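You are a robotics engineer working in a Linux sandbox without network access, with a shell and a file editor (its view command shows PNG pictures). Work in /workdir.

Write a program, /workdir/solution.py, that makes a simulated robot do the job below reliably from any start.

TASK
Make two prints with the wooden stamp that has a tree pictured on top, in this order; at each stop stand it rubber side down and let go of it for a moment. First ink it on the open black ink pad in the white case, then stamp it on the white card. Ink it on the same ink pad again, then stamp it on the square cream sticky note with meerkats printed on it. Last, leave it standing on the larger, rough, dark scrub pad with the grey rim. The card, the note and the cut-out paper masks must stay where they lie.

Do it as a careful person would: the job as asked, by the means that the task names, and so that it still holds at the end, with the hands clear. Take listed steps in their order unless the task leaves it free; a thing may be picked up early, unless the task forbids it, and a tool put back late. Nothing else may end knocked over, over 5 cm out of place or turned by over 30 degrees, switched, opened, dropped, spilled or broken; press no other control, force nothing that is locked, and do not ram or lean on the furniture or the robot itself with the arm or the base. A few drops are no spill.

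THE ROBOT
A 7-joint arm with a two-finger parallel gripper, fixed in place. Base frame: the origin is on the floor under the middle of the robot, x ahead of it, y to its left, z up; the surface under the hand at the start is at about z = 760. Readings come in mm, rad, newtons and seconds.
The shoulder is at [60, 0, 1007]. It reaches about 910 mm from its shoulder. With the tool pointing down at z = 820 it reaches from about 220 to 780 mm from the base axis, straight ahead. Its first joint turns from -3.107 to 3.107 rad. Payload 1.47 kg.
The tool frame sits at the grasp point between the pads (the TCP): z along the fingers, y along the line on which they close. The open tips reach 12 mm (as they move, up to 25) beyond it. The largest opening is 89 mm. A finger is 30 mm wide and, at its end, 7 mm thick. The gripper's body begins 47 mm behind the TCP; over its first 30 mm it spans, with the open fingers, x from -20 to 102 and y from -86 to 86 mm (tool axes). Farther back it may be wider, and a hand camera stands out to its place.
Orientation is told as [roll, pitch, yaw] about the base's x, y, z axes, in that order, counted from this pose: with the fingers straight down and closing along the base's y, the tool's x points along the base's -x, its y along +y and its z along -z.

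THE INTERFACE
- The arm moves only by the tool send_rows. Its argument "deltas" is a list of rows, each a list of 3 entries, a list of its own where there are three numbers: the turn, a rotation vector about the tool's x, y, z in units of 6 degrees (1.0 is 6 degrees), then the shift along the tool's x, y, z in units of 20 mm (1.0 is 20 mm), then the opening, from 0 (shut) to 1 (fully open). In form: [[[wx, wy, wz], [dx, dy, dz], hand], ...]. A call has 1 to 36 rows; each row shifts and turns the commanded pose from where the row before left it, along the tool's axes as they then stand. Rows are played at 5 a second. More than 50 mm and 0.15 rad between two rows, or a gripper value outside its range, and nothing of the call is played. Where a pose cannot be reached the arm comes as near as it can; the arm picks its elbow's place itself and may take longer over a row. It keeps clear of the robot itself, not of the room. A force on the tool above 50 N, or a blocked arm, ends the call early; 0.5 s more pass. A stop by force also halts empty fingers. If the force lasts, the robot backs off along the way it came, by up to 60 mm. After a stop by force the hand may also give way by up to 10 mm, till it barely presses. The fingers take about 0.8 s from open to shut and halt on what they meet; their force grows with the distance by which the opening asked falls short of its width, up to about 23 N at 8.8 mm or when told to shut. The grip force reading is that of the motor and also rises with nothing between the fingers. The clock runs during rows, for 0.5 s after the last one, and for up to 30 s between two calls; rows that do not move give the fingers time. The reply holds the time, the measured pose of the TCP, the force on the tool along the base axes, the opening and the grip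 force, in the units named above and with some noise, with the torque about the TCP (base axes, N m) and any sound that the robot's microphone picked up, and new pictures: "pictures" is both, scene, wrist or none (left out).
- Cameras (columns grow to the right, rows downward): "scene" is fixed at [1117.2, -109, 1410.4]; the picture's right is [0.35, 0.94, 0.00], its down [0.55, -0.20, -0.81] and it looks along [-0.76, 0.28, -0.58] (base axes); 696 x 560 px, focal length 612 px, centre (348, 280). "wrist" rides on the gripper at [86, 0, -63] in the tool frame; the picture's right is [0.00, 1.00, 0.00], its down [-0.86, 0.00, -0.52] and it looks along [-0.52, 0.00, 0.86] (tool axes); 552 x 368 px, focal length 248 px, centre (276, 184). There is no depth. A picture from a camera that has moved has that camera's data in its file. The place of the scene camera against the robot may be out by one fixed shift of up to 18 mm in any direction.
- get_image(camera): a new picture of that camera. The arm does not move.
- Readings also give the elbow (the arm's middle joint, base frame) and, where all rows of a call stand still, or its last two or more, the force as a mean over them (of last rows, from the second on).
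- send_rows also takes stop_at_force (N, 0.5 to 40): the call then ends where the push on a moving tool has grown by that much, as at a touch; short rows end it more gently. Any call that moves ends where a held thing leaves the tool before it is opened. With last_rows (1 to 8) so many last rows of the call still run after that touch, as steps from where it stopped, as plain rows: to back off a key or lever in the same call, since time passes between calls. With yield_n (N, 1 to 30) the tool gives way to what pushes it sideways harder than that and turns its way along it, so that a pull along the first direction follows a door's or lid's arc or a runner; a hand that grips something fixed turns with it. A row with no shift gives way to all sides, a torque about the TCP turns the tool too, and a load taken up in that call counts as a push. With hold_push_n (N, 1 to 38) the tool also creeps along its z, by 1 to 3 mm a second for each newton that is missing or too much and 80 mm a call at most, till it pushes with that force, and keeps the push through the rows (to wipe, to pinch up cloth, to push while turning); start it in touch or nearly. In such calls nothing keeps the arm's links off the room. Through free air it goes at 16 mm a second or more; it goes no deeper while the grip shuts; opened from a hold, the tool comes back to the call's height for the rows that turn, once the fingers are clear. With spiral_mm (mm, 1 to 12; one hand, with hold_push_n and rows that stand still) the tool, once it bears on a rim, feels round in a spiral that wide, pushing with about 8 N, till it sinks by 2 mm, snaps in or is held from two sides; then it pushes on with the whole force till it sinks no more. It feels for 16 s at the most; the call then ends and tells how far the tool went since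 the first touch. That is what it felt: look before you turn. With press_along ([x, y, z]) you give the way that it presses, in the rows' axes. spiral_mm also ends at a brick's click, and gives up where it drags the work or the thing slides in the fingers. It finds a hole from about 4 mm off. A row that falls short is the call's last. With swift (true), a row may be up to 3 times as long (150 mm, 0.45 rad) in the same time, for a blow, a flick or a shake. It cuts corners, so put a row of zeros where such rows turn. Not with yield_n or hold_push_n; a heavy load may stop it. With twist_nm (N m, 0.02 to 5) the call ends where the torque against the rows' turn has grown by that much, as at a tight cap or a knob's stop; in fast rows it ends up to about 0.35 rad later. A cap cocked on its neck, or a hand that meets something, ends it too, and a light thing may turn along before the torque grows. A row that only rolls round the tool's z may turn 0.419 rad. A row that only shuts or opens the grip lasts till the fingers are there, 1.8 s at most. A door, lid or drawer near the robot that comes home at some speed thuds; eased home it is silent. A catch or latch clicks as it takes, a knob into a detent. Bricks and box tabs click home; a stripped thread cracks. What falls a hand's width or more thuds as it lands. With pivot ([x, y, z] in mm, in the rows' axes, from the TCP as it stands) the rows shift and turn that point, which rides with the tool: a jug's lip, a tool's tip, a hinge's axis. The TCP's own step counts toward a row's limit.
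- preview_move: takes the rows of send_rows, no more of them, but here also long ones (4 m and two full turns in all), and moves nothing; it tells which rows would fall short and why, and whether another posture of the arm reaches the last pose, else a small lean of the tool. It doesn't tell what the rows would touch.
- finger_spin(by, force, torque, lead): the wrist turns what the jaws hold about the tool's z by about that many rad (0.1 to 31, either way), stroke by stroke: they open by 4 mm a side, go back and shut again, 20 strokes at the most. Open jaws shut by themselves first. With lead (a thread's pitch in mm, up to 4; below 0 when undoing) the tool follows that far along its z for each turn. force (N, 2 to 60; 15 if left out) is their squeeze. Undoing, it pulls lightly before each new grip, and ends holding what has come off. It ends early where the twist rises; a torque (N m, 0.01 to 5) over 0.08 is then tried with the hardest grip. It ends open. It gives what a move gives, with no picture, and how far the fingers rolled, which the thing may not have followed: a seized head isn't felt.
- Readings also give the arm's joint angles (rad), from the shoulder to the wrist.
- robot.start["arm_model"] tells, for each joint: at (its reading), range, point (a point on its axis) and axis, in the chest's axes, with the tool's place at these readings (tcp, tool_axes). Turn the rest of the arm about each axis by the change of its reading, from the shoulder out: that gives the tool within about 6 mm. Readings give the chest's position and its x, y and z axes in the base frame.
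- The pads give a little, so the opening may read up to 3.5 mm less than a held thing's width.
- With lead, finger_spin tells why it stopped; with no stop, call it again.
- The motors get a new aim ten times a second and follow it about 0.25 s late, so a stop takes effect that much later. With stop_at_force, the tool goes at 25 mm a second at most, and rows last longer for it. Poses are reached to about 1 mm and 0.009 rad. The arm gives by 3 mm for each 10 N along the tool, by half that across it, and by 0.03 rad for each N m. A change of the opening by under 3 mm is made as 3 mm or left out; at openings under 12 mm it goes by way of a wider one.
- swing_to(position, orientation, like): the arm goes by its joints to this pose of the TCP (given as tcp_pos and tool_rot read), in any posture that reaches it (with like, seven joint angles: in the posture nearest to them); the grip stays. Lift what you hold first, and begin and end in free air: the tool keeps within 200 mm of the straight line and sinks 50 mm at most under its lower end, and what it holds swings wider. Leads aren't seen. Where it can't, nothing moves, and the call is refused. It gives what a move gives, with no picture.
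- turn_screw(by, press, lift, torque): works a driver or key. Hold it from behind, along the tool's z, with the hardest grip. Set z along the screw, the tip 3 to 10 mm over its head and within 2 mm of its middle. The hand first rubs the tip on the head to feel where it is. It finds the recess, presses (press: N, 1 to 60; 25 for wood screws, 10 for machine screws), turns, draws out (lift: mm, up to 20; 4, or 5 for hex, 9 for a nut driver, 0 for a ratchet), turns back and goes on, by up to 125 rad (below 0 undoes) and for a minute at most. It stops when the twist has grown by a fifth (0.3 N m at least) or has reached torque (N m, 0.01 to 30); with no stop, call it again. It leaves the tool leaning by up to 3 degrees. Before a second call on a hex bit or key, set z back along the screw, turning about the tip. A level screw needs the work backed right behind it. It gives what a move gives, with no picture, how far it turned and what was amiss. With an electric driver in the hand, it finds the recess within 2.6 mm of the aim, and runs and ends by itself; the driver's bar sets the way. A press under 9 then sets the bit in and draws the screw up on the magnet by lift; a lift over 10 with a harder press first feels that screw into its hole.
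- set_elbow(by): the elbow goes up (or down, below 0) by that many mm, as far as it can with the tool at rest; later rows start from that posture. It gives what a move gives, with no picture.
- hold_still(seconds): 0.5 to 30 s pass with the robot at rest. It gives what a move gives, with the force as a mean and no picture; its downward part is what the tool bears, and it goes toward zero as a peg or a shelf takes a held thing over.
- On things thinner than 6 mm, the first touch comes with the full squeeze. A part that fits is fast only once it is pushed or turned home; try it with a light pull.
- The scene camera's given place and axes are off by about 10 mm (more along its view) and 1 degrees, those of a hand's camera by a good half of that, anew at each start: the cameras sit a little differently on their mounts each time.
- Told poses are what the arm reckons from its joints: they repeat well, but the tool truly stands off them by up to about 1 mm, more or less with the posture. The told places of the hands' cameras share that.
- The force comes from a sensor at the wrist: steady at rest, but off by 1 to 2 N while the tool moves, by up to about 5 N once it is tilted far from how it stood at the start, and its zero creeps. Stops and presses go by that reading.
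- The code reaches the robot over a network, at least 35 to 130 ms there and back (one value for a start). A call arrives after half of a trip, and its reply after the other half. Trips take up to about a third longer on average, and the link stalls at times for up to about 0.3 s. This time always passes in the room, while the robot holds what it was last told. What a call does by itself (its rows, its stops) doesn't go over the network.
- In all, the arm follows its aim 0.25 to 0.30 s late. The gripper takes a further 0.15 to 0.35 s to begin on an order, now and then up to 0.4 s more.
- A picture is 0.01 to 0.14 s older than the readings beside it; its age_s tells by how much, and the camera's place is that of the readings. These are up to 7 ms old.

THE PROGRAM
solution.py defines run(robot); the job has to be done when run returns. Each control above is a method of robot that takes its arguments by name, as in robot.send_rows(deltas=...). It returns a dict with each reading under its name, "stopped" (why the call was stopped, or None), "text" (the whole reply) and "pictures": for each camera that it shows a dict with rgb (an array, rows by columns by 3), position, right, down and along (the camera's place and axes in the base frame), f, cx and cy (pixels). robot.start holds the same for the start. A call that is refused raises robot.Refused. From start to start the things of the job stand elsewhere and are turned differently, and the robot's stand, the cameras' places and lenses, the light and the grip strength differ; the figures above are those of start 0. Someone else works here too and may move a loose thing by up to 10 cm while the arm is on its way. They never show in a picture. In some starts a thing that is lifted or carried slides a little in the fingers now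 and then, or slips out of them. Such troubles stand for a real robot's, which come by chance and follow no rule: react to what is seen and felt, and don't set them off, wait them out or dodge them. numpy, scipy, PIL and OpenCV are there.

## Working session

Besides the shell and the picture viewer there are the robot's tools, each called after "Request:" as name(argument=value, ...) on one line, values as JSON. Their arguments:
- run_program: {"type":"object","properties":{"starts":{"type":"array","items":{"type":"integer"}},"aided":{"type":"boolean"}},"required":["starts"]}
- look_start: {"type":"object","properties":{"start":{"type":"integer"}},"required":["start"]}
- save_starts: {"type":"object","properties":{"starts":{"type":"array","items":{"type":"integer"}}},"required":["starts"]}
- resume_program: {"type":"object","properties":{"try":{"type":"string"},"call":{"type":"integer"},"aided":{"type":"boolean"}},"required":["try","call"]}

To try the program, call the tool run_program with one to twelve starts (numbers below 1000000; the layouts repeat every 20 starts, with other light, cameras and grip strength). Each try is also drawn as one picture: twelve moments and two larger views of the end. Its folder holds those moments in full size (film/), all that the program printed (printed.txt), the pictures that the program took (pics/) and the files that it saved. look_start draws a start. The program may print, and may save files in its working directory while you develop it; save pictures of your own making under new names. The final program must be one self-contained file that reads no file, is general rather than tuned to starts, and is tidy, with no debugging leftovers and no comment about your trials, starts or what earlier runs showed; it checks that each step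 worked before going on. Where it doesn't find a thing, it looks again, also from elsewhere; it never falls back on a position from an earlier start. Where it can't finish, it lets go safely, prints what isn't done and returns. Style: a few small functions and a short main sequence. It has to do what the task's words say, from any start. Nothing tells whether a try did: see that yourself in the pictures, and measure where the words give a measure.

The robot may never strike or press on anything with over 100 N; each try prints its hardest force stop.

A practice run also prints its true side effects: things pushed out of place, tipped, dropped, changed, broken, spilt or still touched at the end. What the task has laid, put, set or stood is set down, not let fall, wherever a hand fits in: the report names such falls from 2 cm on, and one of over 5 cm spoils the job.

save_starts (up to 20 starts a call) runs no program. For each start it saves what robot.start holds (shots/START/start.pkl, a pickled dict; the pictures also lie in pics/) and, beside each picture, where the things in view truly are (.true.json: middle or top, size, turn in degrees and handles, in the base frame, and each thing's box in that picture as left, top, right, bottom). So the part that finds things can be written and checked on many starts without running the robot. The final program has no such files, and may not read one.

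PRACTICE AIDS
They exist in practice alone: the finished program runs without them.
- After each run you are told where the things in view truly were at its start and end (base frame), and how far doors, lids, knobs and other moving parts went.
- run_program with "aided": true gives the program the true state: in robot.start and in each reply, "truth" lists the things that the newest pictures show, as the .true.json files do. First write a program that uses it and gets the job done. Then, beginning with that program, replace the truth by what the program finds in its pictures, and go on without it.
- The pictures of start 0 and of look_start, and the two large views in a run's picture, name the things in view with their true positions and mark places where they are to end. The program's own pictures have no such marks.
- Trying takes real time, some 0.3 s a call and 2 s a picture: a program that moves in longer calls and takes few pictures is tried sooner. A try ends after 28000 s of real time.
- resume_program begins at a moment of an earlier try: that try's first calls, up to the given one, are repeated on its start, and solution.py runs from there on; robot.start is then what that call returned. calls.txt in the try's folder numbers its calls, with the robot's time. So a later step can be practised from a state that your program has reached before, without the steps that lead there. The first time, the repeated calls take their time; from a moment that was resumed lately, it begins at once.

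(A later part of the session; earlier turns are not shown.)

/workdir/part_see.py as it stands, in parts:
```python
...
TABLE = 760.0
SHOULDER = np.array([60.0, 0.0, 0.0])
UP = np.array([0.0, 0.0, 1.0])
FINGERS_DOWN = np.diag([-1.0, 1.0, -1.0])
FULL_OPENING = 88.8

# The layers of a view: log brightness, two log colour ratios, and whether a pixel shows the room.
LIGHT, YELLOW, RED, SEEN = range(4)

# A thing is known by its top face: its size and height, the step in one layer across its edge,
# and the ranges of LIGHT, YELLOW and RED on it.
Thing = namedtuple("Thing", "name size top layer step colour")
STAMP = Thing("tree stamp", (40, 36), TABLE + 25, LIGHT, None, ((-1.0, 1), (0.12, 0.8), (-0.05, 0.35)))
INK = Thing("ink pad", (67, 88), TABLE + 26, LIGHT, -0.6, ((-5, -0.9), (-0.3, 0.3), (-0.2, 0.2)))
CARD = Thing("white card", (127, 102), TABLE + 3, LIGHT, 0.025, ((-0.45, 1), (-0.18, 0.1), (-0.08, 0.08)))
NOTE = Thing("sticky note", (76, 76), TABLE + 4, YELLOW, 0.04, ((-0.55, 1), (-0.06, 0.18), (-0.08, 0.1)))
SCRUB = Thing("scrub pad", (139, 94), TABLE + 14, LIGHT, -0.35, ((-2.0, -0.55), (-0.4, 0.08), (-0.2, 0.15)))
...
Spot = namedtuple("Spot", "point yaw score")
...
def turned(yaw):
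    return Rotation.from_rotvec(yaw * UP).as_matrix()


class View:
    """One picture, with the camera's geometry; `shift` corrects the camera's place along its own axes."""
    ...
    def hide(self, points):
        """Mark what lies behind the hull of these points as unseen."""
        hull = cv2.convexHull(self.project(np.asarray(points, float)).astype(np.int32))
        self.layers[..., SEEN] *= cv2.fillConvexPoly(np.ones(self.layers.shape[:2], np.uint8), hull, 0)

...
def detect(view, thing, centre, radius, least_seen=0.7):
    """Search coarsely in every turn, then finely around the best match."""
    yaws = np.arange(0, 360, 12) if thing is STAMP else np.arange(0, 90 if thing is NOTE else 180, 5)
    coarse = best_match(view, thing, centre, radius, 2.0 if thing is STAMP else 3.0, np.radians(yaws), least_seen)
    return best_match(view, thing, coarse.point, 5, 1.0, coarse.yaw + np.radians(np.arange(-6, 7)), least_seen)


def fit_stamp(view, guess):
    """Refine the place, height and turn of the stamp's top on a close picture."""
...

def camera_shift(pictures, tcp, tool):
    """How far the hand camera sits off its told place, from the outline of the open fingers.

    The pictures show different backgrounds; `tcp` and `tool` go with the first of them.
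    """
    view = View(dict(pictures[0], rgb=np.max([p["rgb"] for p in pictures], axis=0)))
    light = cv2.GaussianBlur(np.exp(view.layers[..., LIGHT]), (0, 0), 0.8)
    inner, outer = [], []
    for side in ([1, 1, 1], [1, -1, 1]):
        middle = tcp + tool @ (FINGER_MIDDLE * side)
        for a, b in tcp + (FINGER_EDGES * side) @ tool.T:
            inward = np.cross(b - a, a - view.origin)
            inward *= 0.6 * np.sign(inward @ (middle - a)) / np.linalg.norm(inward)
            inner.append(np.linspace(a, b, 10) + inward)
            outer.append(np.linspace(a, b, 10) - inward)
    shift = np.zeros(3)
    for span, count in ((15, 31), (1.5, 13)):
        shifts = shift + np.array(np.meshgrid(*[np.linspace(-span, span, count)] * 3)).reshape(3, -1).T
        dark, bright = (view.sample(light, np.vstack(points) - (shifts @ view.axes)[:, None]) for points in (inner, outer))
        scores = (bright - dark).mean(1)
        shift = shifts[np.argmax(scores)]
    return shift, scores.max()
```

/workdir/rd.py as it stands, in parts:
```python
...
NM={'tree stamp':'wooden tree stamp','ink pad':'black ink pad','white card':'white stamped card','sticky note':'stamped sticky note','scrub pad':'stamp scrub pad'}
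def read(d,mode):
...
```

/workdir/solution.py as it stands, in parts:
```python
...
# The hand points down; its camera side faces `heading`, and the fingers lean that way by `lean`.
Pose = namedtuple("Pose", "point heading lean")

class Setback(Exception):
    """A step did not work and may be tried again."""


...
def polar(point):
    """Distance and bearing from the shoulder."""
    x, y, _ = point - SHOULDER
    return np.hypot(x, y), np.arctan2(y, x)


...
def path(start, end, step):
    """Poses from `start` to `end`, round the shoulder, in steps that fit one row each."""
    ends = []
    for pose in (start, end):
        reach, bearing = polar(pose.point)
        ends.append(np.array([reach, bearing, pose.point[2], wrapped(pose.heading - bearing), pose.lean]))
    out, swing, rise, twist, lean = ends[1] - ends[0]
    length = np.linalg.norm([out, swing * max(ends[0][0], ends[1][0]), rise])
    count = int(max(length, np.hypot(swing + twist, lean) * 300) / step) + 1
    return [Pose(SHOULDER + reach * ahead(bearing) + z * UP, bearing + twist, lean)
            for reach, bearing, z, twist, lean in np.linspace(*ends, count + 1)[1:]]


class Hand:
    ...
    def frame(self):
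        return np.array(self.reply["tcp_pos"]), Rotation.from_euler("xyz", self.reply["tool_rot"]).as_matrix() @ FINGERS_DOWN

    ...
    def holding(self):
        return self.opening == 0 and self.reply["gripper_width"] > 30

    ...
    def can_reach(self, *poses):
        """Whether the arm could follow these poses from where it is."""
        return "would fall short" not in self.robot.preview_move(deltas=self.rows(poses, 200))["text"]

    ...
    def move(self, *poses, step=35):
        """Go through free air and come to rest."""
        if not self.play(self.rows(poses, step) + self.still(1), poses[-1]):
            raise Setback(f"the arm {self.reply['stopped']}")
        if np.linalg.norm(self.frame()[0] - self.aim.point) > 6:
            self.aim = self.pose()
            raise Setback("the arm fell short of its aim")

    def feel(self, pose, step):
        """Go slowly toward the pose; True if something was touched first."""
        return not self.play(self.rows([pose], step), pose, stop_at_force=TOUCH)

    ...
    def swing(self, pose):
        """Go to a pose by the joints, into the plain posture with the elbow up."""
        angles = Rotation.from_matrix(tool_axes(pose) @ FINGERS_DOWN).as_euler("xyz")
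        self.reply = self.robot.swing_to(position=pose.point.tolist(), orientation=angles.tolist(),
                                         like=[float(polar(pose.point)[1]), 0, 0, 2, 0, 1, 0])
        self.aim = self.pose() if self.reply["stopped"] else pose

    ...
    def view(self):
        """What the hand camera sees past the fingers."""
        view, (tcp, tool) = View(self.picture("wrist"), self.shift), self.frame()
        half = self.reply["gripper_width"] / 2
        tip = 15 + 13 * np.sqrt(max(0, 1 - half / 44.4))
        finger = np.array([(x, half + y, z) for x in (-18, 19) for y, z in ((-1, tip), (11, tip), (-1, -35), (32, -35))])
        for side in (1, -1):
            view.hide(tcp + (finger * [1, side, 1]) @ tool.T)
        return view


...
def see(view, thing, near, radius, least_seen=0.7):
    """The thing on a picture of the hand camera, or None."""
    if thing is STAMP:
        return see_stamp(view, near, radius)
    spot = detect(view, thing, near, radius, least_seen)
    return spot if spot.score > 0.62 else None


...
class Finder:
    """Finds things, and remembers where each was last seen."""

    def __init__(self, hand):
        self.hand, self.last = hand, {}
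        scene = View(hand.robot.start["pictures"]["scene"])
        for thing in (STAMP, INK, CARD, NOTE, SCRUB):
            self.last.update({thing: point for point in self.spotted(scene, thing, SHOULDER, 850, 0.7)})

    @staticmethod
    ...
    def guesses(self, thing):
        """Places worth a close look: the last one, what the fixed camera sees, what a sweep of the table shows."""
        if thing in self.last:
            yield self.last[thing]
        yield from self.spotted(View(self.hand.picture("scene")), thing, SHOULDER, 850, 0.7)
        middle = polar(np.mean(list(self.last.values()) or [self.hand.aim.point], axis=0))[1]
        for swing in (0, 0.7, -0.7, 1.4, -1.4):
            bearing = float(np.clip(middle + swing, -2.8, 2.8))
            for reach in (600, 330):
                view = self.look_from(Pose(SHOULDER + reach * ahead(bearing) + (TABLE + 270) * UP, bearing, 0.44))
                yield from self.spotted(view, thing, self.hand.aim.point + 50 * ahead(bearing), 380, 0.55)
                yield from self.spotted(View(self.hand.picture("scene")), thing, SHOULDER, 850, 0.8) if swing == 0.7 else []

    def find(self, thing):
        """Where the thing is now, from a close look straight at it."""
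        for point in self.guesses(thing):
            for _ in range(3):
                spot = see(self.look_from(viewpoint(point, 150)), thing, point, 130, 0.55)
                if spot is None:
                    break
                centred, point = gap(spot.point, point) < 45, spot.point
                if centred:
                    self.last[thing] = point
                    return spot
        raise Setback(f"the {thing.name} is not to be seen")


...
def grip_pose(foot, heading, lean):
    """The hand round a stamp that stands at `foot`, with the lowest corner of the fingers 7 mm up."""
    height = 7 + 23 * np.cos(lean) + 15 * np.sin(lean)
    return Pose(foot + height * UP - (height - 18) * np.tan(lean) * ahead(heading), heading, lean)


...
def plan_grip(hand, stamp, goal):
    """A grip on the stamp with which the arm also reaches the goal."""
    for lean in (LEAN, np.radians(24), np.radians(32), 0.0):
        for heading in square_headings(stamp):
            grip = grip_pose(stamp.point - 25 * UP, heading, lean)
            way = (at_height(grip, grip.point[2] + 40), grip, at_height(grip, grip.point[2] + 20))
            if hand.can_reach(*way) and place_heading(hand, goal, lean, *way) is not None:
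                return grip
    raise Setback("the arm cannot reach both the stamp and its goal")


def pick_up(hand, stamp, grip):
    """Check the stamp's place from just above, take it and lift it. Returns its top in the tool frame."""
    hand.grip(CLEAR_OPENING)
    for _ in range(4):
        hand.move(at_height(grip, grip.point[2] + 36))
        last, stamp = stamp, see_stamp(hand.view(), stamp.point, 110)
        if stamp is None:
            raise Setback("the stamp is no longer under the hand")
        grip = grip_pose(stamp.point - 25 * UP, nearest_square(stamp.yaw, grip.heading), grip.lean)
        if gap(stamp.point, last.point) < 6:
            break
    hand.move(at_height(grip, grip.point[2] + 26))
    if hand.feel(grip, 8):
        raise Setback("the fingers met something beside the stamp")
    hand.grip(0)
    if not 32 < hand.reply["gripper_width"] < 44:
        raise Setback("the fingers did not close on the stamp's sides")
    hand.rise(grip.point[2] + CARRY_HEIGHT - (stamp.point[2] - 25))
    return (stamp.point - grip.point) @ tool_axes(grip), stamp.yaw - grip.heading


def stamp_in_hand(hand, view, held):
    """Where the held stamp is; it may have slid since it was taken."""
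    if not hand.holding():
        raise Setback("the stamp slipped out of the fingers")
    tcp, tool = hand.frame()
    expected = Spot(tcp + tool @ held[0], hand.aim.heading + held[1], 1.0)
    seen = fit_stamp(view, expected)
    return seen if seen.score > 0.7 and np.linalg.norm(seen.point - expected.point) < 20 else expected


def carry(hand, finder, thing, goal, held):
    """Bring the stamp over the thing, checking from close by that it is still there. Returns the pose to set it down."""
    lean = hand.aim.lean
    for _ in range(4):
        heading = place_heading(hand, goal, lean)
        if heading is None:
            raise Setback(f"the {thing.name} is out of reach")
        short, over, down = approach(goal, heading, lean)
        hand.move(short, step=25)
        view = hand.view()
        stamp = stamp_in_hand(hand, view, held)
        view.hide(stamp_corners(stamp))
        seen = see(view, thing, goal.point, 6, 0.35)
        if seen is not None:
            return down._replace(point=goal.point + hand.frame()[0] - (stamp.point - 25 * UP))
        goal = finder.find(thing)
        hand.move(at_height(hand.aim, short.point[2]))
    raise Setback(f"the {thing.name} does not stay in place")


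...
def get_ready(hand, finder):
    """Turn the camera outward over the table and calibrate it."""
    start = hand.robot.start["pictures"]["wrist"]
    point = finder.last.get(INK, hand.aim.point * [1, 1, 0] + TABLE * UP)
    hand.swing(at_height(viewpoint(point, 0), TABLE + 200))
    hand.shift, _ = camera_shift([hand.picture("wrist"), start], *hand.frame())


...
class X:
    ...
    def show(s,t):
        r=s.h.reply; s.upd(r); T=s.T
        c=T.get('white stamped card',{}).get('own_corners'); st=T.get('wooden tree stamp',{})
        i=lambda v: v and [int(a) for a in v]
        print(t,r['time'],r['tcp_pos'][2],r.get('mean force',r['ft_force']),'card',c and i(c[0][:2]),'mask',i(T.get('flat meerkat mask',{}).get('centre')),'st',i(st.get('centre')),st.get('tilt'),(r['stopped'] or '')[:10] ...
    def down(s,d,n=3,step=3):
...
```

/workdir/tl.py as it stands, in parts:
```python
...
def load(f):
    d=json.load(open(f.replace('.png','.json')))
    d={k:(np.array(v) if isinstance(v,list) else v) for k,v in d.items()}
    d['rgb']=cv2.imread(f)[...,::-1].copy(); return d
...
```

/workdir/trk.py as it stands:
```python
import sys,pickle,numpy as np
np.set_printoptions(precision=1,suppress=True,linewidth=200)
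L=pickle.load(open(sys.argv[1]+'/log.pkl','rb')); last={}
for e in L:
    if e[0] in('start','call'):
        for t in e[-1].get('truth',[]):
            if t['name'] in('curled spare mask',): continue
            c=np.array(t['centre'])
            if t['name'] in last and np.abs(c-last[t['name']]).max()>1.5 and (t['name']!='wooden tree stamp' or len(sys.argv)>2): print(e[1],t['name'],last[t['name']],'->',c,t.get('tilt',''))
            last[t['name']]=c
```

```bash
cd /workdir && cat > part_act.py <<'E'


# ---------------------------------------------------------------- moving

# The hand points down; its camera side faces `heading`, and the fingers lean that way by `lean`.
Pose = namedtuple("Pose", "point heading lean")


class Setback(Exception):
    """A step did not work and may be tried again."""


def wrapped(angle):
    return (angle + np.pi) % (2 * np.pi) - np.pi


def polar(point):
    """Distance and bearing from the shoulder."""
    x, y, _ = point - SHOULDER
    return np.hypot(x, y), np.arctan2(y, x)


def ahead(heading):
    return turned(heading)[:, 0]


def gap(a, b):
    return np.linalg.norm((a - b)[:2])


def at_height(place, z):
    return place._replace(point=np.array([*place.point[:2], z]))


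def moved(place, offset):
    return place._replace(point=place.point + offset)


def tool_axes(pose):
    return Rotation.from_euler("yz", [-pose.lean, pose.heading]).as_matrix() @ np.diag([1.0, -1.0, -1.0])


def path(start, end, step):
    """Poses from `start` to `end`, round the shoulder, in steps that fit one row each."""
    ends = []
    for pose in (start, end):
        reach, bearing = polar(pose.point)
        ends.append(np.array([reach, bearing, pose.point[2], wrapped(pose.heading - bearing), pose.lean]))
    out, swing, rise, twist, lean = ends[1] - ends[0]
    length = np.linalg.norm([out, swing * max(ends[0][0], ends[1][0]), rise])
    count = int(max(length, np.hypot(swing + twist, lean) * 300) / step) + 1
    return [Pose(SHOULDER + reach * ahead(bearing) + z * UP, bearing + twist, lean)
            for reach, bearing, z, twist, lean in np.linspace(*ends, count + 1)[1:]]


class Hand:
    """The arm, its gripper and its camera. `aim` is the pose that was last commanded."""

    def __init__(self, robot):
        self.robot, self.reply = robot, robot.start
        self.opening, self.shift, self.aim = FULL_OPENING, np.zeros(3), self.pose()

    def frame(self):
        turn = Rotation.from_euler("xyz", self.reply["tool_rot"]).as_matrix()
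        return np.array(self.reply["tcp_pos"]), turn @ FINGERS_DOWN

    def pose(self):
        tcp, tool = self.frame()
        return Pose(tcp, np.arctan2(tool[0, 1], -tool[1, 1]), np.arcsin(tool[2, 0]))

    def holding(self):
        return self.opening == 0 and self.reply["gripper_width"] > 30

    def rows(self, poses, step):
        rows, last = [], self.aim
        for goal in poses:
            for pose in path(last, goal, step):
                axes = tool_axes(last)
                turn = Rotation.from_matrix(axes.T @ tool_axes(pose)).as_rotvec(degrees=True)
                shift = (pose.point - last.point) @ axes
                rows.append([(turn / 6).tolist(), (shift / 20).tolist(), self.opening / FULL_OPENING])
                last = pose
        return rows

    def still(self, count):
        return [[[0, 0, 0], [0, 0, 0], self.opening / FULL_OPENING]] * count

    def can_reach(self, *poses):
        """Whether the arm could follow these poses from where it is."""
        return "would fall short" not in self.robot.preview_move(deltas=self.rows(poses, 200))["text"]

    def play(self, rows, end, **options):
        """Send rows that lead to the pose `end`; False if a stop or a touch came first."""
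        for first in range(0, len(rows), 36):
            self.reply = self.robot.send_rows(deltas=rows[first:first + 36], **options)
            if self.reply["stopped"] or "a touch in row" in self.reply["text"]:
                self.aim = self.pose()
                return False
        self.aim = end
        return True

    def move(self, *poses, step=35):
        """Go through free air and come to rest."""
        if not self.play(self.rows(poses, step) + self.still(1), poses[-1]):
            raise Setback(f"the arm {self.reply['stopped']}")
        if np.linalg.norm(self.frame()[0] - self.aim.point) > 6:
            self.aim = self.pose()
            raise Setback("the arm fell short of its aim")

    def feel(self, pose, step):
        """Go slowly toward the pose; True if something was touched first."""
        return not self.play(self.rows([pose], step), pose, stop_at_force=3)

    def ease_down(self, pose):
        """Creep down to the pose, or to the lightest touch, and take the load off again at once."""
        self.play(self.rows([pose], 0.8)[:35] + self.rows([moved(self.aim, 2 * UP)], 5), moved(pose, 2 * UP),
                  stop_at_force=1.8, last_rows=1)

    def push(self, depth):
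        """Aim this much lower and rest; returns the upward force on the tool."""
        pose = moved(self.aim, -depth * UP)
        self.play(self.rows([pose], 5) + self.still(3), pose)
        return self.reply["ft_force"][2]

    def rise(self, z):
        if self.aim.point[2] < z - 1:
            self.move(at_height(self.aim, z), step=15)

    def grip(self, opening):
        if opening != self.opening:
            self.opening = opening
            self.play(self.still(3), self.aim)

    def swing(self, pose):
        """Go to a pose by the joints, into the plain posture with the elbow up."""
        angles = Rotation.from_matrix(tool_axes(pose) @ FINGERS_DOWN).as_euler("xyz")
        self.reply = self.robot.swing_to(position=pose.point.tolist(), orientation=angles.tolist(),
                                         like=[float(polar(pose.point)[1]), 0, 0, 2, 0, 1, 0])
        self.aim = self.pose() if self.reply["stopped"] else pose

    def picture(self, camera):
        return self.robot.get_image(camera=camera)["pictures"][camera]

    def view(self):
        """What the hand camera sees past the fingers."""
        view, (tcp, tool) = View(self.picture("wrist"), self.shift), self.frame()
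        half = self.reply["gripper_width"] / 2
        tip = 15 + 13 * np.sqrt(max(0, 1 - half / 44.4))
        finger = np.array([(x, half + y, z) for x in (-18, 19) for y, z in ((-1, tip), (11, tip), (-1, -35), (32, -35))])
        for side in (1, -1):
            view.hide(tcp + (finger * [1, side, 1]) @ tool.T)
        return view


# ---------------------------------------------------------------- finding things

def hide_stamp(view, stamp):
    box = np.array([(x, y, z) for x in (-23, 23) for y in (-21, 21) for z in (-27, 1)])
    view.hide(stamp.point + box @ turned(stamp.yaw).T)


def see_stamp(view, near, radius):
    """The upright tree stamp on a close picture, or None; it may stand on the table or on a pad."""
    for top in (near[2], STAMP.top, STAMP.top + 13, STAMP.top + 26):
        rough = detect(view, STAMP, np.array([*near[:2], top]), radius)
        stamp = fit_stamp(view, rough) if rough.score > 0.5 else rough
        if stamp.score > 0.85 and STAMP.top - 12 < stamp.point[2] < STAMP.top + 40:
            return at_height(stamp, max(stamp.point[2], STAMP.top))
    return None


def see(view, thing, near, radius, least_seen):
    """The thing on a picture of the hand camera, or None."""
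    if thing is STAMP:
        return see_stamp(view, near, radius)
    spot = detect(view, thing, near, radius, least_seen)
    return spot if spot.score > 0.62 else None


def viewpoint(point, height):
    reach, bearing = polar(point)
    return Pose(SHOULDER + np.clip(reach - 30, 280, 735) * ahead(bearing) + (point[2] + height) * UP, bearing, LEAN)


class Finder:
    """Finds things, and remembers where each was last seen."""

    def __init__(self, hand):
        self.hand, self.last = hand, {}
        scene = View(hand.robot.start["pictures"]["scene"])
        for thing in (STAMP, INK, CARD, NOTE, SCRUB):
            self.last.update({thing: point for point in self.spotted(scene, thing, SHOULDER, 850, 0.7)})

    @staticmethod
    def spotted(view, thing, centre, radius, least_score):
        spot = detect(view, thing, np.array([*centre[:2], thing.top]), radius)
        return [spot.point] if spot.score > least_score else []

    def look_from(self, pose):
        self.hand.grip(FULL_OPENING)
        self.hand.rise(min(pose.point[2], TABLE + 110))
        self.hand.move(pose)
        return self.hand.view()

    def guesses(self, thing):
        """Places worth a close look: the last one, what the fixed camera sees, what a sweep of the table shows."""
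        if thing in self.last:
            yield self.last[thing]
        yield from self.spotted(View(self.hand.picture("scene")), thing, SHOULDER, 850, 0.7)
        middle = polar(np.mean(list(self.last.values()) or [self.hand.aim.point], axis=0))[1]
        for swing in (0, 0.7, -0.7, 1.4, -1.4):
            bearing = float(np.clip(middle + swing, -2.8, 2.8))
            for reach in (620, 400):
                view = self.look_from(Pose(SHOULDER + reach * ahead(bearing) + (TABLE + 240) * UP, bearing, LEAN))
                yield from self.spotted(view, thing, self.hand.aim.point, 350, 0.55)

    def find(self, thing, stamp=None):
        """Where the thing is now, from a close look straight at it; `stamp` may hide a part of it."""
        for point in self.guesses(thing):
            for _ in range(3):
                view = self.look_from(viewpoint(point, 150))
                if stamp:
                    hide_stamp(view, stamp)
                spot = see(view, thing, point, 130, 0.5)
                if spot is None:
                    break
                centred, point = gap(spot.point, point) < 45, spot.point
                if centred:
                    self.last[thing] = point
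                    return spot
        raise Setback(f"the {thing.name} is not to be seen")


# ---------------------------------------------------------------- handling the stamp

def grip_pose(foot, heading, lean):
    """The hand round a stamp that stands at `foot`, with the lowest corner of the fingers 7 mm up."""
    height = 7 + 23 * np.cos(lean) + 15 * np.sin(lean)
    return Pose(foot + height * UP - (height - 18) * np.tan(lean) * ahead(heading), heading, lean)


def foot_of(stamp):
    return stamp.point - STAMP_HEIGHT * UP


def square_headings(spot):
    """The headings along the spot's edges that the wrist can take, the most outward one first."""
    twist = lambda heading: abs(wrapped(heading - polar(spot.point)[1]))
    return sorted((h for h in spot.yaw + np.arange(4) * np.pi / 2 if twist(h) < 2.8), key=twist)


def carry_pose(point, heading, lean):
    return grip_pose(np.array([*point[:2], CARRY_HEIGHT]), heading, lean)


def place_heading(hand, goal, lean, *before):
    """A heading with which the arm can set the stamp on the goal, if possible square to it; or None."""
    bearing = polar(goal.point)[1]
    best, *others = square_headings(goal)
    for heading in (best, bearing, *others):
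        over = carry_pose(goal.point, heading, lean)
        spare = moved(grip_pose(goal.point, heading, lean), 8 * ahead(bearing) - 4 * UP)
        if hand.can_reach(*before, moved(over, -55 * ahead(heading)), over, spare):
            return heading
    return None


def plan_grip(hand, stamp, goal):
    """A grip on the stamp with which the arm also reaches the goal."""
    for lean in (LEAN, np.radians(24), np.radians(32), 0.0):
        for heading in square_headings(stamp):
            grip = grip_pose(foot_of(stamp), heading, lean)
            way = (moved(grip, 40 * UP), grip, moved(grip, 20 * UP))
            if hand.can_reach(*way) and place_heading(hand, goal, lean, *way) is not None:
                return grip
    raise Setback("the arm cannot reach both the stamp and its goal")


def hover(hand, stamp, heading, lean):
    """Bring the open hand just above the stamp, and return the stamp's place as seen from there."""
    hand.grip(CLEAR_OPENING)
    for _ in range(4):
        hand.move(moved(grip_pose(foot_of(stamp), heading, lean), 38 * UP))
        last, stamp = stamp, see_stamp(hand.view(), stamp.point, 110)
        if stamp is None:
            break
        if np.linalg.norm(stamp.point - last.point) < 8:
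            return stamp
    raise Setback("the stamp is no longer under the hand")


def pick_up(hand, stamp, grip):
    """Take the stamp and lift it. Returns its top in the tool frame, and its turn against the heading."""
    stamp = hover(hand, stamp, grip.heading, grip.lean)
    grip = grip_pose(foot_of(stamp), grip.heading + wrapped(4 * (stamp.yaw - grip.heading)) / 4, grip.lean)
    hand.move(moved(grip, 26 * UP))
    if hand.feel(grip, 8):
        raise Setback("the fingers met something beside the stamp")
    hand.grip(0)
    if not 32 < hand.reply["gripper_width"] < 44:
        hand.grip(CLEAR_OPENING)
        raise Setback("the fingers did not close on the stamp's sides")
    hand.rise(carry_pose(stamp.point, grip.heading, grip.lean).point[2])
    return (stamp.point - grip.point) @ tool_axes(grip), stamp.yaw - grip.heading


def stamp_in_hand(hand, view, held):
    """Where the held stamp is; it may have slid down since it was taken."""
    if not hand.holding():
        raise Setback("the stamp slipped out of the fingers")
    tcp, tool = hand.frame()
    expected = Spot(tcp + tool @ held[0], hand.aim.heading + held[1], 1.0)
    for slide in (0, 6, 12):
        seen = fit_stamp(view, moved(expected, -slide * UP))
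        if seen.score > 0.8 and np.linalg.norm(seen.point - expected.point) < 22:
            return seen
    return expected


def carry(hand, thing, goal, held):
    """Bring the stamp over the thing, and return the thing's place. A pad is looked at once more from close by."""
    for _ in range(4):
        heading = place_heading(hand, goal, hand.aim.lean)
        if heading is None:
            raise Setback(f"the {thing.name} is out of reach")
        over = carry_pose(goal.point, heading, hand.aim.lean)
        seen = goal
        for back in (55, 0) if thing in (INK, SCRUB) else ():
            hand.move(moved(over, -back * ahead(heading)), step=25)
            view = hand.view()
            hide_stamp(view, stamp_in_hand(hand, view, held))
            seen = see(view, thing, goal.point, 6, 0.35) or see(view, thing, goal.point, 110, 0.35)
            if seen:
                break
        if seen is None:
            break
        if gap(seen.point, goal.point) < 10:
            hand.move(over, step=25)
            return goal
        goal = seen
    raise Setback(f"the {thing.name} is no longer where it was")


def set_down(hand, point, held):
    """Lower the stamp onto the point and let go. It is not pressed while held, as that drags paper along."""
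    offset = point - foot_of(stamp_in_hand(hand, hand.view(), held))
    if offset[2] < -14:
        hand.move(moved(hand.aim, offset + 12 * UP), step=10)
        offset = point - foot_of(stamp_in_hand(hand, hand.view(), held))
    hand.ease_down(moved(hand.aim, offset + 1.5 * UP))
    hand.grip(CLEAR_OPENING)
    hand.rise(hand.aim.point[2] + 34)


def transfer(hand, finder, stamp, thing, goal):
    """Carry the stamp onto the thing; if that proves impossible on the way, put it back."""
    grip = plan_grip(hand, stamp, goal)
    try:
        held = pick_up(hand, stamp, grip)
        try:
            point = carry(hand, thing, goal, held).point
        except Setback:
            if not hand.holding():
                raise
            point = foot_of(stamp)
            hand.move(carry_pose(point, grip.heading, grip.lean), step=25)
        set_down(hand, point, held)
    finally:
        finder.last[STAMP] = np.array([*hand.aim.point[:2], STAMP.top])


def stands_on(stamp, goal):
    return gap(stamp.point, goal.point) < 12 and abs((foot_of(stamp) - goal.point)[2]) < 10


def stand_on(hand, finder, thing, tries):
    """Look, and move the stamp, until it is seen standing free in the middle of the thing. Returns it, or None."""
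    for left in range(tries, -1, -1):
        try:
            stamp = finder.find(STAMP)
            goal = finder.find(thing, stamp)
            if stands_on(stamp, goal):
                return stamp
            if left:
                transfer(hand, finder, stamp, thing, goal)
        except Setback as trouble:
            print(f"On the way to the {thing.name}: {trouble}.")
            let_go(hand)
    return None


def press(hand, stamp):
    """Press the standing stamp down with the edge of the shut fingers, until the force is felt."""
    heading = polar(stamp.point)[1]
    stamp = hover(hand, stamp, heading, LEAN)
    hand.grip(0)
    touch = Pose(stamp.point - tool_axes(hand.aim) @ FINGER_EDGE, heading, LEAN)
    hand.move(moved(touch, 8 * UP))
    unloaded = hand.push(0)
    pressed = hand.feel(moved(touch, -8 * UP), 2) and any(hand.push(1.5) - unloaded > PRESS_FORCE for _ in range(6))
    hand.rise(touch.point[2] + 20)
    if not pressed:
        raise Setback("the fingers did not bear on the stamp")


def let_go(hand):
    """Set down whatever is held, open the fingers and draw the hand up."""
    if hand.holding():
        hand.feel(at_height(hand.aim, TABLE + 20), 2)
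    hand.grip(max(hand.opening, CLEAR_OPENING))
    above = at_height(hand.aim, max(hand.aim.point[2], TABLE + 110))
    hand.play(hand.rows([above], 15), above)


# ---------------------------------------------------------------- the job

def get_ready(hand, finder):
    """Turn the camera outward over the table and calibrate it."""
    start = hand.robot.start["pictures"]["wrist"]
    point = finder.last.get(STAMP, hand.aim.point)
    hand.swing(at_height(viewpoint(point, 0), TABLE + 200))
    hand.shift, _ = camera_shift([hand.picture("wrist"), start], *hand.frame())


def print_on(hand, finder, paper):
    """Ink the stamp and press it on the paper; a stamp that missed the paper is inked anew."""
    for _ in range(5):
        try:
            stamp = stand_on(hand, finder, INK, 5)
            if stamp is None:
                return False
            press(hand, stamp)
            stamp = stand_on(hand, finder, paper, 1)
            if stamp is not None:
                press(hand, stamp)
                return True
        except Setback as trouble:
            print(f"While pressing: {trouble}.")
            let_go(hand)
    return False


def run(robot):
    hand = Hand(robot)
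    finder = Finder(hand)
    get_ready(hand, finder)
    ok = print_on(hand, finder, CARD) and print_on(hand, finder, NOTE) and stand_on(hand, finder, SCRUB, 5)
    print("done" if ok else "not done")
E
python3 - <<'E'
s=open('/workdir/part_see.py').read()
s=s.replace('''FULL_OPENING = 88.8
''','''FULL_OPENING = 88.8
CLEAR_OPENING = 58.0
FINGER_EDGE = np.array([-15.0, 0.0, 25.0])
LEAN = np.radians(15)
STAMP_HEIGHT = 25.0
CARRY_HEIGHT = TABLE + 42
PRESS_FORCE = 6.5
''')
open('/workdir/part_see.py','w').write(s)
E
cat part_see.py part_act.py part_dev.py > solution.py && python3 -c "import solution"
```

```text
(no output)
```

Request:
run_program(starts=[0,5,15], aided=true)

```text
start 0: the program ran to its end; ended at 262 s after 197 calls; force stops 0; side effects: none; picture: runs/010_start0/film.png
truly, at the start (base frame, mm): wooden tree stamp middle [372.0, -71.0, 772.0], turned -95.0 degrees; black ink pad middle [693.0, 288.0, 777.0], turned -84.0 degrees; white stamped card middle [559.0, 505.0, 763.0], its own corners [[508.0, 569.0, 763.0], [508.0, 442.0, 763.0], [610.0, 442.0, 763.0], [610.0, 569.0, 763.0]], 100% lying open; stamped sticky note middle [538.0, 357.0, 765.0], its own corners [[500.0, 395.0, 763.0], [501.0, 319.0, 763.0], [576.0, 319.0, 768.0], [575.0, 395.0, 768.0]], 100% lying open; stamp scrub pad middle [279.0, 553.0, 767.0], turned -94.0 degrees; cream card middle [515.0, -10.0, 760.0], its own corners [[475.0, 40.0, 760.0], [481.0, -64.0, 760.0], [555.0, -61.0, 760.0], [549.0, 44.0, 760.0]], 100% lying open; curled spare mask middle [510.0, 255.0, 764.0], its own corners [[495.0, 289.0, 763.0], [496.0, 221.0, 763.0], [534.0, 243.0, 767.0], [537.0, 254.0, 767.0]], 100% lying open; curled spare mask middle [581.0,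 281.0, 764.0], its own corners [[574.0, 318.0, 764.0], [558.0, 253.0, 764.0], [603.0, 264.0, 766.0], [608.0, 274.0, 766.0]], 100% lying open; lid of the red ink pad middle [647.0, 0.0, 777.0], turned to -0.0 degrees (shut 0.0, open 170.0); red ink pad middle [650.0, 0.0, 767.0], turned -90.0 degrees; blue card middle [510.0, -150.0, 760.0], its own corners [[477.0, -95.0, 760.0], [469.0, -200.0, 760.0], [543.0, -205.0, 760.0], [551.0, -100.0, 760.0]], 100% lying open; ink pad lid middle [693.0, 288.0, 767.0], turned -84.0 degrees; lid of the blue ink pad middle [647.0, -150.0, 777.0], turned to -0.0 degrees (shut 0.0, open 170.0); blue ink pad middle [650.0, -150.0, 767.0], turned -90.0 degrees; grid paper pad middle [617.0, 429.0, 761.0], turned -90.0 degrees; flat meerkat mask middle [524.0, 469.0, 764.0], its own corners [[510.0, 503.0, 764.0], [510.0, 435.0, 763.0], [549.0, 457.0, 764.0], [551.0, 468.0, 764.0]], 100% lying open
truly, at the end (base frame, mm): wooden tree stamp middle [282.0, 559.0, 787.0], turned -5.0 degrees; black ink pad middle [693.0, 288.0, 777.0], turned -84.0 degrees; white stamped card middle [560.0, 506.0, 763.0], its own corners [[509.0, 569.0, 763.0], [509.0, 442.0, 763.0], [611.0, 442.0, 763.0], [611.0, 569.0, 763.0]], 100% lying open; stamped sticky note middle [538.0, 357.0, 763.0], its own corners [[500.0, 395.0, 763.0], [501.0, 319.0, 763.0], [576.0, 320.0, 763.0], [576.0, 396.0, 763.0]], 100% lying open; stamp scrub pad middle [279.0, 553.0, 767.0], turned -94.0 degrees; flat meerkat mask middle [525.0, 469.0, 764.0], its own corners [[510.0, 503.0, 764.0], [510.0, 435.0, 763.0], [549.0, 457.0, 764.0], [552.0, 468.0, 764.0]], 100% lying open; grid paper pad middle [617.0, 429.0, 761.0], turned -90.0 degrees; curled spare mask middle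 [510.0, 255.0, 764.0], its own corners [[495.0, 289.0, 763.0], [497.0, 221.0, 763.0], [535.0, 243.0, 767.0], [537.0, 254.0, 767.0]], 100% lying open; curled spare mask middle [581.0, 281.0, 764.0], its own corners [[574.0, 318.0, 764.0], [559.0, 253.0, 764.0], [603.0, 264.0, 766.0], [608.0, 274.0, 766.0]], 100% lying open; meerkat stamp middle [692.0, 545.0, 783.0], turned -87.0 degrees
truly, parts that move: lid of the red ink pad turns from 0 (shut) to 170 (open) degrees: -0 at the start, -0 to -0 on the way, -0 at the end; lid of the blue ink pad turns from 0 (shut) to 170 (open) degrees: -0 at the start, -0 to -0 on the way, -0 at the end; lid of the green ink pad turns from 0 (shut) to 170 (open) degrees: -0 at the start, -0 to -0 on the way, -0 at the end
done

start 5: the program crashed; ended at 4 s after 1 calls; force stops 0; side effects: none; picture: runs/010_start5/film.png
truly, at the start (base frame, mm): wooden tree stamp middle [340.0, -138.0, 772.0], turned 145.0 degrees; black ink pad middle [743.0, 188.0, 777.0], turned -84.0 degrees; white stamped card middle [609.0, 406.0, 763.0], its own corners [[558.0, 469.0, 763.0], [558.0, 342.0, 763.0], [660.0, 342.0, 763.0], [660.0, 469.0, 763.0]], 100% lying open; stamped sticky note middle [588.0, 257.0, 765.0], its own corners [[550.0, 295.0, 763.0], [550.0, 219.0, 763.0], [626.0, 220.0, 768.0], [625.0, 296.0, 768.0]], 100% lying open; stamp scrub pad middle [438.0, 334.0, 767.0], turned 85.0 degrees; curled spare mask middle [560.0, 155.0, 764.0], its own corners [[545.0, 189.0, 763.0], [546.0, 121.0, 763.0], [584.0, 143.0, 767.0], [587.0, 154.0, 767.0]], 100% lying open; flat meerkat mask middle [574.0, 369.0, 764.0], its own corners [[559.0, 403.0, 764.0], [559.0, 335.0, 763.0], [598.0, 357.0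, 764.0], [601.0, 368.0, 764.0]], 100% lying open; curled spare mask middle [631.0, 181.0, 764.0], its own corners [[624.0, 218.0, 764.0], [608.0, 153.0, 764.0], [653.0, 164.0, 766.0], [658.0, 174.0, 766.0]], 100% lying open
truly, at the end (base frame, mm): wooden tree stamp middle [340.0, -138.0, 772.0], turned 145.0 degrees; black ink pad middle [743.0, 188.0, 777.0], turned -84.0 degrees; white stamped card middle [609.0, 406.0, 763.0], its own corners [[558.0, 469.0, 763.0], [558.0, 342.0, 763.0], [660.0, 342.0, 763.0], [660.0, 469.0, 763.0]], 100% lying open; stamped sticky note middle [588.0, 257.0, 765.0], its own corners [[550.0, 295.0, 763.0], [550.0, 219.0, 763.0], [626.0, 220.0, 768.0], [625.0, 296.0, 768.0]], 100% lying open; stamp scrub pad middle [438.0, 334.0, 767.0], turned 85.0 degrees; curled spare mask middle [560.0, 155.0, 764.0], its own corners [[545.0, 189.0, 763.0], [546.0, 121.0, 763.0], [584.0, 143.0, 767.0], [587.0, 154.0, 767.0]], 100% lying open; flat meerkat mask middle [574.0, 369.0, 764.0], its own corners [[559.0, 403.0, 764.0], [559.0, 335.0, 763.0], [598.0, 357.0, 764.0], [601.0, 368.0, 764.0]], 100% lying open; curled spare mask middle [631.0, 181.0, 764.0], its own corners [[624.0, 218.0, 764.0], [608.0, 153.0, 764.0], [653.0, 164.0, 766.0], [658.0, 174.0, 766.0]], 100% lying open
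Traceback (most recent call last):
  File "solution.py", line 698, in run
    try: _run(_R(robot))
         ~~~~^^^^^^^^^^^
  File "solution.py", line 663, in run
    get_ready(hand, finder)
    ~~~~~~~~~^^^^^^^^^^^^^^
  File "solution.py", line 638, in get_ready
    hand.swing(at_height(viewpoint(point, 0), TABLE + 200))
    ~~~~~~~~~~^^^^^^^^^^^^^^^^^^^^^^^^^^^^^^^^^^^^^^^^^^^^^
  File "solution.py", line 354, in swing
    self.reply = self.robot.swing_to(position=pose.point.tolist(), orientation=angles.tolist(),
                 ~~~~~~~~~~~~~~~~~~~^^^^^^^^^^^^^^^^^^^^^^^^^^^^^^^^^^^^^^^^^^^^^^^^^^^^^^^^^^^
  File "solution.py", line 675, in g
    try: o = f(**k)
             ~^^^^^
Refused: it found no way there; nothing moved

start 15: the program ran to its end; ended at 293 s after 215 calls; force stops 0; side effects: none; picture: runs/010_start15/film.png
truly, at the start (base frame, mm): wooden tree stamp middle [465.0, -3.0, 772.0], turned -129.0 degrees; black ink pad middle [604.0, 517.0, 777.0], turned -39.0 degrees; white stamped card middle [356.0, 576.0, 763.0], its own corners [[275.0, 585.0, 763.0], [365.0, 495.0, 763.0], [437.0, 567.0, 763.0], [347.0, 657.0, 763.0]], 100% lying open; stamped sticky note middle [446.0, 456.0, 765.0], its own corners [[392.0, 456.0, 763.0], [446.0, 403.0, 763.0], [499.0, 456.0, 768.0], [445.0, 510.0, 768.0]], 100% lying open; stamp scrub pad middle [160.0, 426.0, 767.0], turned 166.0 degrees; curled spare mask middle [498.0, 364.0, 764.0], its own corners [[464.0, 378.0, 763.0], [513.0, 331.0, 763.0], [524.0, 373.0, 767.0], [518.0, 383.0, 767.0]], 100% lying open; curled spare mask middle [530.0, 433.0, 764.0], its own corners [[499.0, 454.0, 764.0], [534.0, 397.0, 764.0], [558.0, 436.0, 766.0], [554.0, 447.0, 766.0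]], 100% lying open; cream card middle [689.0, 181.0, 760.0], its own corners [[626.0, 188.0, 760.0], [704.0, 118.0, 760.0], [753.0, 173.0, 760.0], [675.0, 243.0, 760.0]], 100% lying open; flat meerkat mask middle [357.0, 525.0, 764.0], its own corners [[322.0, 539.0, 764.0], [370.0, 492.0, 763.0], [383.0, 534.0, 764.0], [377.0, 544.0, 764.0]], 100% lying open; lid of the red ink pad middle [776.0, 281.0, 777.0], turned to -0.0 degrees (shut 0.0, open 170.0); red ink pad middle [778.0, 283.0, 767.0], turned -45.0 degrees; ink pad lid middle [604.0, 517.0, 767.0], turned -39.0 degrees; grid paper pad middle [450.0, 563.0, 761.0], turned -45.0 degrees; blue card middle [785.0, 78.0, 760.0], its own corners [[722.0, 93.0, 760.0], [791.0, 14.0, 760.0], [847.0, 63.0, 760.0], [778.0, 142.0, 760.0]], 100% lying open
truly, at the end (base frame, mm): wooden tree stamp middle [161.0, 431.0, 787.0], turned -15.0 degrees; black ink pad middle [604.0, 517.0, 777.0], turned -39.0 degrees; white stamped card middle [356.0, 576.0, 763.0], its own corners [[275.0, 585.0, 763.0], [365.0, 495.0, 763.0], [437.0, 567.0, 763.0], [347.0, 657.0, 763.0]], 100% lying open; stamped sticky note middle [446.0, 457.0, 763.0], its own corners [[392.0, 456.0, 763.0], [446.0, 403.0, 763.0], [500.0, 457.0, 763.0], [445.0, 510.0, 763.0]], 100% lying open; stamp scrub pad middle [160.0, 426.0, 767.0], turned 166.0 degrees; flat meerkat mask middle [357.0, 525.0, 764.0], its own corners [[323.0, 539.0, 764.0], [370.0, 491.0, 763.0], [383.0, 534.0, 764.0], [377.0, 543.0, 764.0]], 100% lying open; grid paper pad middle [450.0, 563.0, 761.0], turned -45.0 degrees; curled spare mask middle [498.0, 364.0, 764.0], its own corners [[464.0, 378.0, 763.0], [513.0, 331.0, 763.0], [524.0, 373.0, 767.0], [518.0, 383.0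, 767.0]], 100% lying open; curled spare mask middle [530.0, 433.0, 764.0], its own corners [[499.0, 454.0, 764.0], [534.0, 397.0, 764.0], [558.0, 437.0, 766.0], [554.0, 447.0, 766.0]], 100% lying open; meerkat stamp middle [422.0, 697.0, 783.0], turned -42.0 degrees; large acrylic block middle [430.0, 699.0, 771.0], turned -41.0 degrees
truly, parts that move: lid of the red ink pad turns from 0 (shut) to 170 (open) degrees: -0 at the start, -0 to -0 on the way, -0 at the end
On the way to the scrub pad: the arm stopped in row 4: the held thing left the tool; the commanded pose is now the measured one.
done
```

View /workdir/runs/010_start0/film.png

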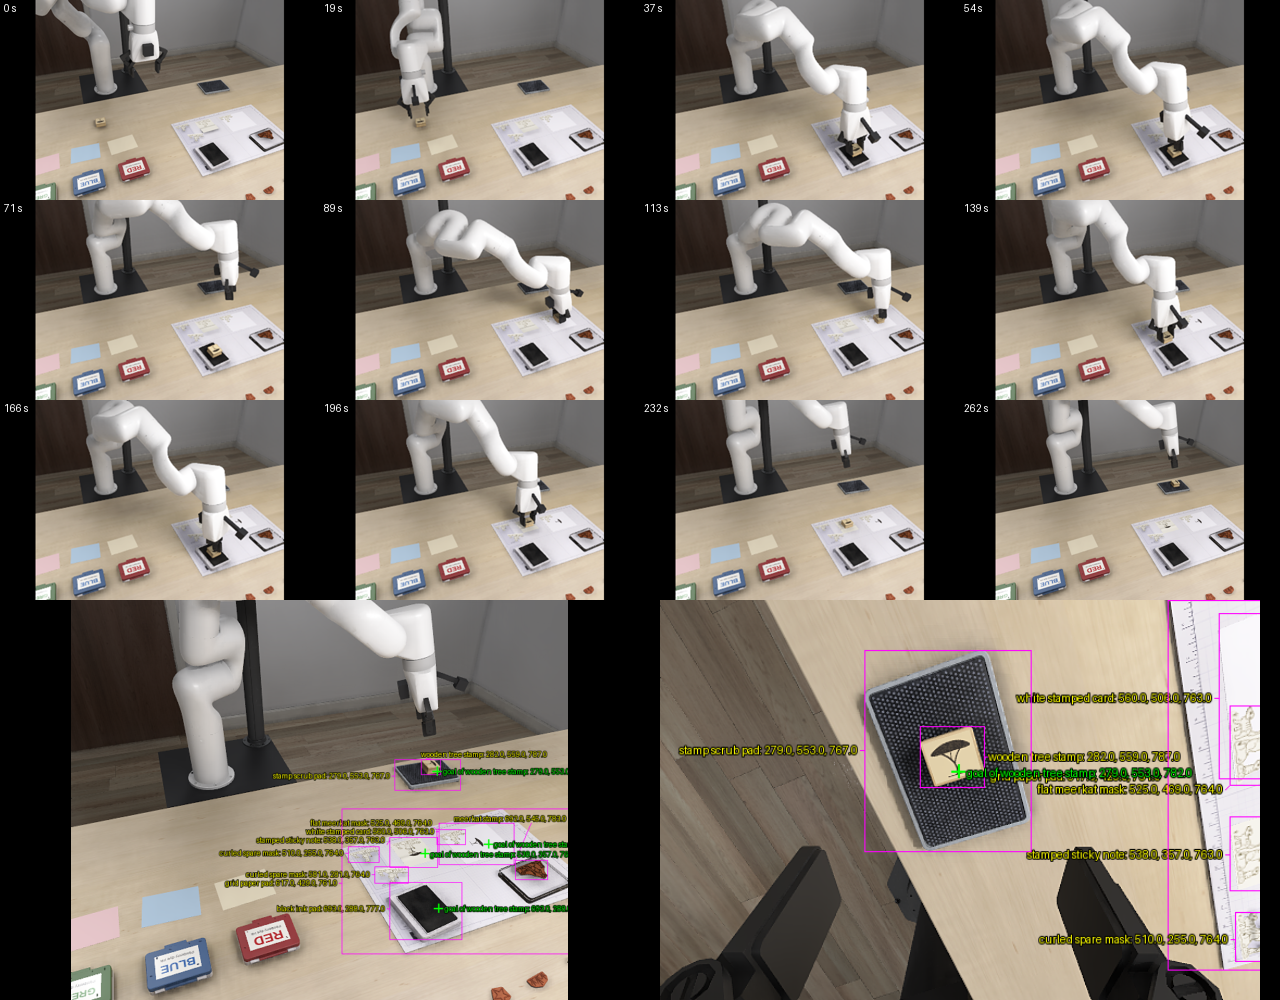

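```bash
cd /workdir && python3 rd.py s runs/010_start0 runs/010_start15 | cut -c1-130; python3 trk.py runs/010_start0; python3 trk.py runs/010_start15; python3 - <<'E'
import pickle,numpy as np
for d in ('010_start0','010_start5','010_start15'):
    L=pickle.load(open(f'runs/{d}/log.pkl','rb')); o=L[0][1]
    print(d,o['tcp_pos'],o['tool_rot'],o['joint angles'])
    print([ (e[1]) for e in L if e[0]=='call' and 'a touch in' in e[-1]['text']])
E
```

```text
== runs/010_start0
36 send_ 9 t 55.4 [705.7 292.7 838.5] F [-0.7 -0.7  0.6] w 0.0 stopped in row 5: the force on the tool changed by as much as was a
77 send_ 9 t 109.1 [566.1 512.1 815.6] F [-0.2 -0.3  0.2] w 0.0 stopped in row 7: the force on the tool changed by as much as was 
120 send_ 9 t 164.5 [703.5 289.3 838.5] F [-0.1 -0.4  0.3] w 0.0 stopped in row 7: the force on the tool changed by as much as was
161 send_ 9 t 215.5 [545.5 363.1 815.9] F [-0.2 -0.7  0.2] w 0.0 stopped in row 6: the force on the tool changed by as much as was
== runs/010_start15
36 send_ 9 t 58.6 [613.9 527.8 838.4] F [1.  1.  0.5] w 0.0 stopped in row 6: the force on the tool changed by as much as was aske
77 send_ 9 t 114.6 [361.7 586.9 815.2] F [1.5 0.7 0.1] w 0.0 stopped in row 6: the force on the tool changed by as much as was ask
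119 send_ 9 t 170.5 [613.5 525.4 838.4] F [0.6 1.  0.6] w 0.0 stopped in row 8: the force on the tool changed by as much as was as
160 send_ 9 t 224.0 [454.3 462.6 815.5] F [1.1 1.4 0.2] w 0.0 stopped in row 6: the force on the tool changed by as much as was as
183 send_ 4 t 255.8 [160.8 426.  835.3] F [ 1.1  0.8 -0.3] w 18.4 stopped in row 4: the held thing left the tool; the commanded po
147 stamped sticky note [538. 357. 765.] -> [538. 357. 763.] 
146 stamped sticky note [446. 456. 765.] -> [446. 457. 763.] 
010_start0 [434.4, 116.0, 1022.6] [0.0, 0.001, 0.002] [1.593, -0.665, -1.004, 2.143, -0.553, 1.422, -2.351]
[]
010_start5 [290.0, 251.7, 1004.9] [0.0, 0.0, 0.0] [0.827, -0.463, 0.002, 2.374, 0.002, 1.23, -2.311]
[]
010_start15 [421.2, 185.3, 997.5] [0.0, 0.0, 0.0] [1.257, -0.312, -0.703, 2.19, -0.215, 1.199, -2.485]
[]
```

```bash
cd /workdir && cat > sm.py <<'E'
"""short summary of runs: detection margins, press forces, release gaps, displacements"""
import sys,pickle,numpy as np
from rd import NM
np.set_printoptions(precision=1,suppress=True,linewidth=200)
def summ(d):
    L=pickle.load(open(d+'/log.pkl','rb')); T={}; T0={}; det={}; press=[]; gaps=[]; touches=[]; prev=None; ev=[]; inpress=False
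    for e in L:
        if e[0] in('start','call'):
            o=e[-1]
            for t in o.get('truth',[]):
                if t['name']!='curled spare mask':
                    if t['name'] in T and t['name']!='wooden tree stamp' and np.abs(np.array(t['centre'])-T[t['name']]['centre'])[:2].max()>2.5: ev.append((e[1],t['name'][:14],(np.array(t['centre'])-T[t['name']]['centre'])[:2].tolist()))
                    T[t['name']]=t; T0.setdefault(t['name'],t)
        if e[0]=='call' and e[2]=='send_rows':
            k=e[3]
            if 'last_rows' in k:
                s=T.get('wooden tree stamp'); gaps.append((int(s['foot_top_z'][0]) if s else 0,'T' if 'a touch in' in o['text'] else ''))
            if o['gripper_width']<3 and o['ft_force'][2]>4 and len(k['deltas'])==4:
                f=np.array(o['ft_force']); x=(round(float(f[2]),1),round(float(np.hypot(*f[:2])),1))
                if inpress: press[-1]=x
                else: press.append(x)
                inpress=True
            else: inpress=False
            if o['stopped'] and 'as much as was asked' not in o['stopped']: ev.append((e[1],o['stopped'][17:45]))
        if e[0]=='fn' and e[1]=='camera_shift': print('  shift',e[3][0],round(float(e[3][1]),2))
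        if e[0]=='fn' and e[1]=='detect' and e[2][0]!='tree stamp' and e[2][2]<200:
            t=T.get(NM[e[2][0]]); o3=e[3]
            det.setdefault(e[2][0],[]).append(f'{o3[2]:.2f}/{np.linalg.norm(o3[0][:2]-t["centre"][:2]):.0f}' if t else f'{o3[2]:.2f}')
    print('  ',' | '.join(k.split()[-1 if k[0] in 'ws' and k[1]!='c' else 0]+' '+' '.join(v) for k,v in det.items()))
    print('   press',press,'release z',' '.join(f'{a}{b}' for a,b in gaps),ev)
for d in sys.argv[1:]:
    print(d.split('/')[-1]); summ(d)
E
python3 sm.py runs/010_start0 runs/010_start15; python3 trk.py runs/010_start15 1 | tail -12; python3 rd.py c runs/010_start15 | sed -n '20,32p'
```

```text
010_start0
  shift [4.5 4.8 5.5] 0.46
   ink 0.98/5 0.98/8 0.98/5 0.98/5 0.98/8 0.98/5 | card 0.84/2 0.83/4 | note 0.93/2 0.93/1 | scrub 0.97/3 0.97/5 0.97/3
   press [(7.0, 0.4), (8.5, 3.7), (7.2, 0.7), (7.2, 3.5)] release z 790 768 791 770 780 []
010_start15
  shift [ 5.5 -4.5  7.2] 0.51
   ink 0.98/5 0.97/5 0.99/5 0.98/5 0.98/3 0.98/4 | card 0.84/2 0.84/2 | note 0.93/3 0.93/2 | scrub 0.98/5 0.98/5 0.98/4 0.98/5 0.98/4
   press [(7.3, 1.7), (6.7, 1.7), (6.4, 0.9), (7.4, 0.9)] release z 790 769 792 770 778 [(183, ' the held thing left the too')]
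145 wooden tree stamp [449. 458. 791.] -> [448. 459. 782.] 1
146 wooden tree stamp [448. 459. 782.] -> [449. 459. 776.] 3
146 stamped sticky note [446. 456. 765.] -> [446. 457. 763.] 
179 wooden tree stamp [449. 459. 776.] -> [449. 459. 818.] 2
181 wooden tree stamp [449. 460. 818.] -> [149. 378. 818.] 2
183 wooden tree stamp [149. 377. 817.] -> [156. 407. 787.] 0
199 wooden tree stamp [156. 406. 787.] -> [157. 407. 816.] 1
201 wooden tree stamp [157. 407. 816.] -> [148. 376. 815.] 1
203 wooden tree stamp [148. 377. 815.] -> [163. 430. 815.] 1
205 wooden tree stamp [162. 430. 815.] -> [162. 429. 800.] 1
207 wooden tree stamp [162. 429. 800.] -> [161. 431. 791.] 1
208 wooden tree stamp [161. 431. 791.] -> [161. 431. 787.] 0
30 send_ 3 t 50.1 [585.6 500.8 934.7] F [ 0.7  0.7 -0.1] w 58.0  
31 send_ 4 t 51.7 [605.8 519.9 854.1] F [ 0.7  0.8 -0.2] w 58.0  
33 send_ 3 t 54.1 [605.7 519.9 854.2] F [ 0.6  1.  -0.2] w 0.0  
34 send_ 2 t 55.3 [613.8 528.  844.8] F [0.8 0.9 0. ] w 0.0  
35 send_ 4 t 56.8 [613.8 527.9 844.8] F [ 0.7  0.8 -0.2] w 0.0  
36 send_ 9 t 58.6 [613.9 527.8 838.4] F [1.  1.  0.5] w 0.0 stopped in row 6: the force on the tool changed by as much as was asked; the commanded pos 
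37 send_ 4 t 60.0 [613.9 527.9 838.3] F [1.1 1.4 2.1] w 0.0  
38 send_ 4 t 61.5 [614.1 528.  838.2] F [0.2 0.9 3.9] w 0.0  
39 send_ 4 t 63.2 [614.2 528.1 838.2] F [1.2 1.2 5.4] w 0.0  
40 send_ 4 t 64.7 [614.2 528.1 838.2] F [1.1 1.3 7.3] w 0.0  
41 send_ 3 t 66.0 [613.5 528.5 857.2] F [0.8 0.9 0. ] w 0.0  
42 send_ 3 t 68.2 [613.6 528.5 857.4] F [0.8 1.  0. ] w 88.9  
43 send_ 2 t 69.3 [613.6 528.4 869.6] F [ 0.9  1.  -0.2] w 88.9  
```

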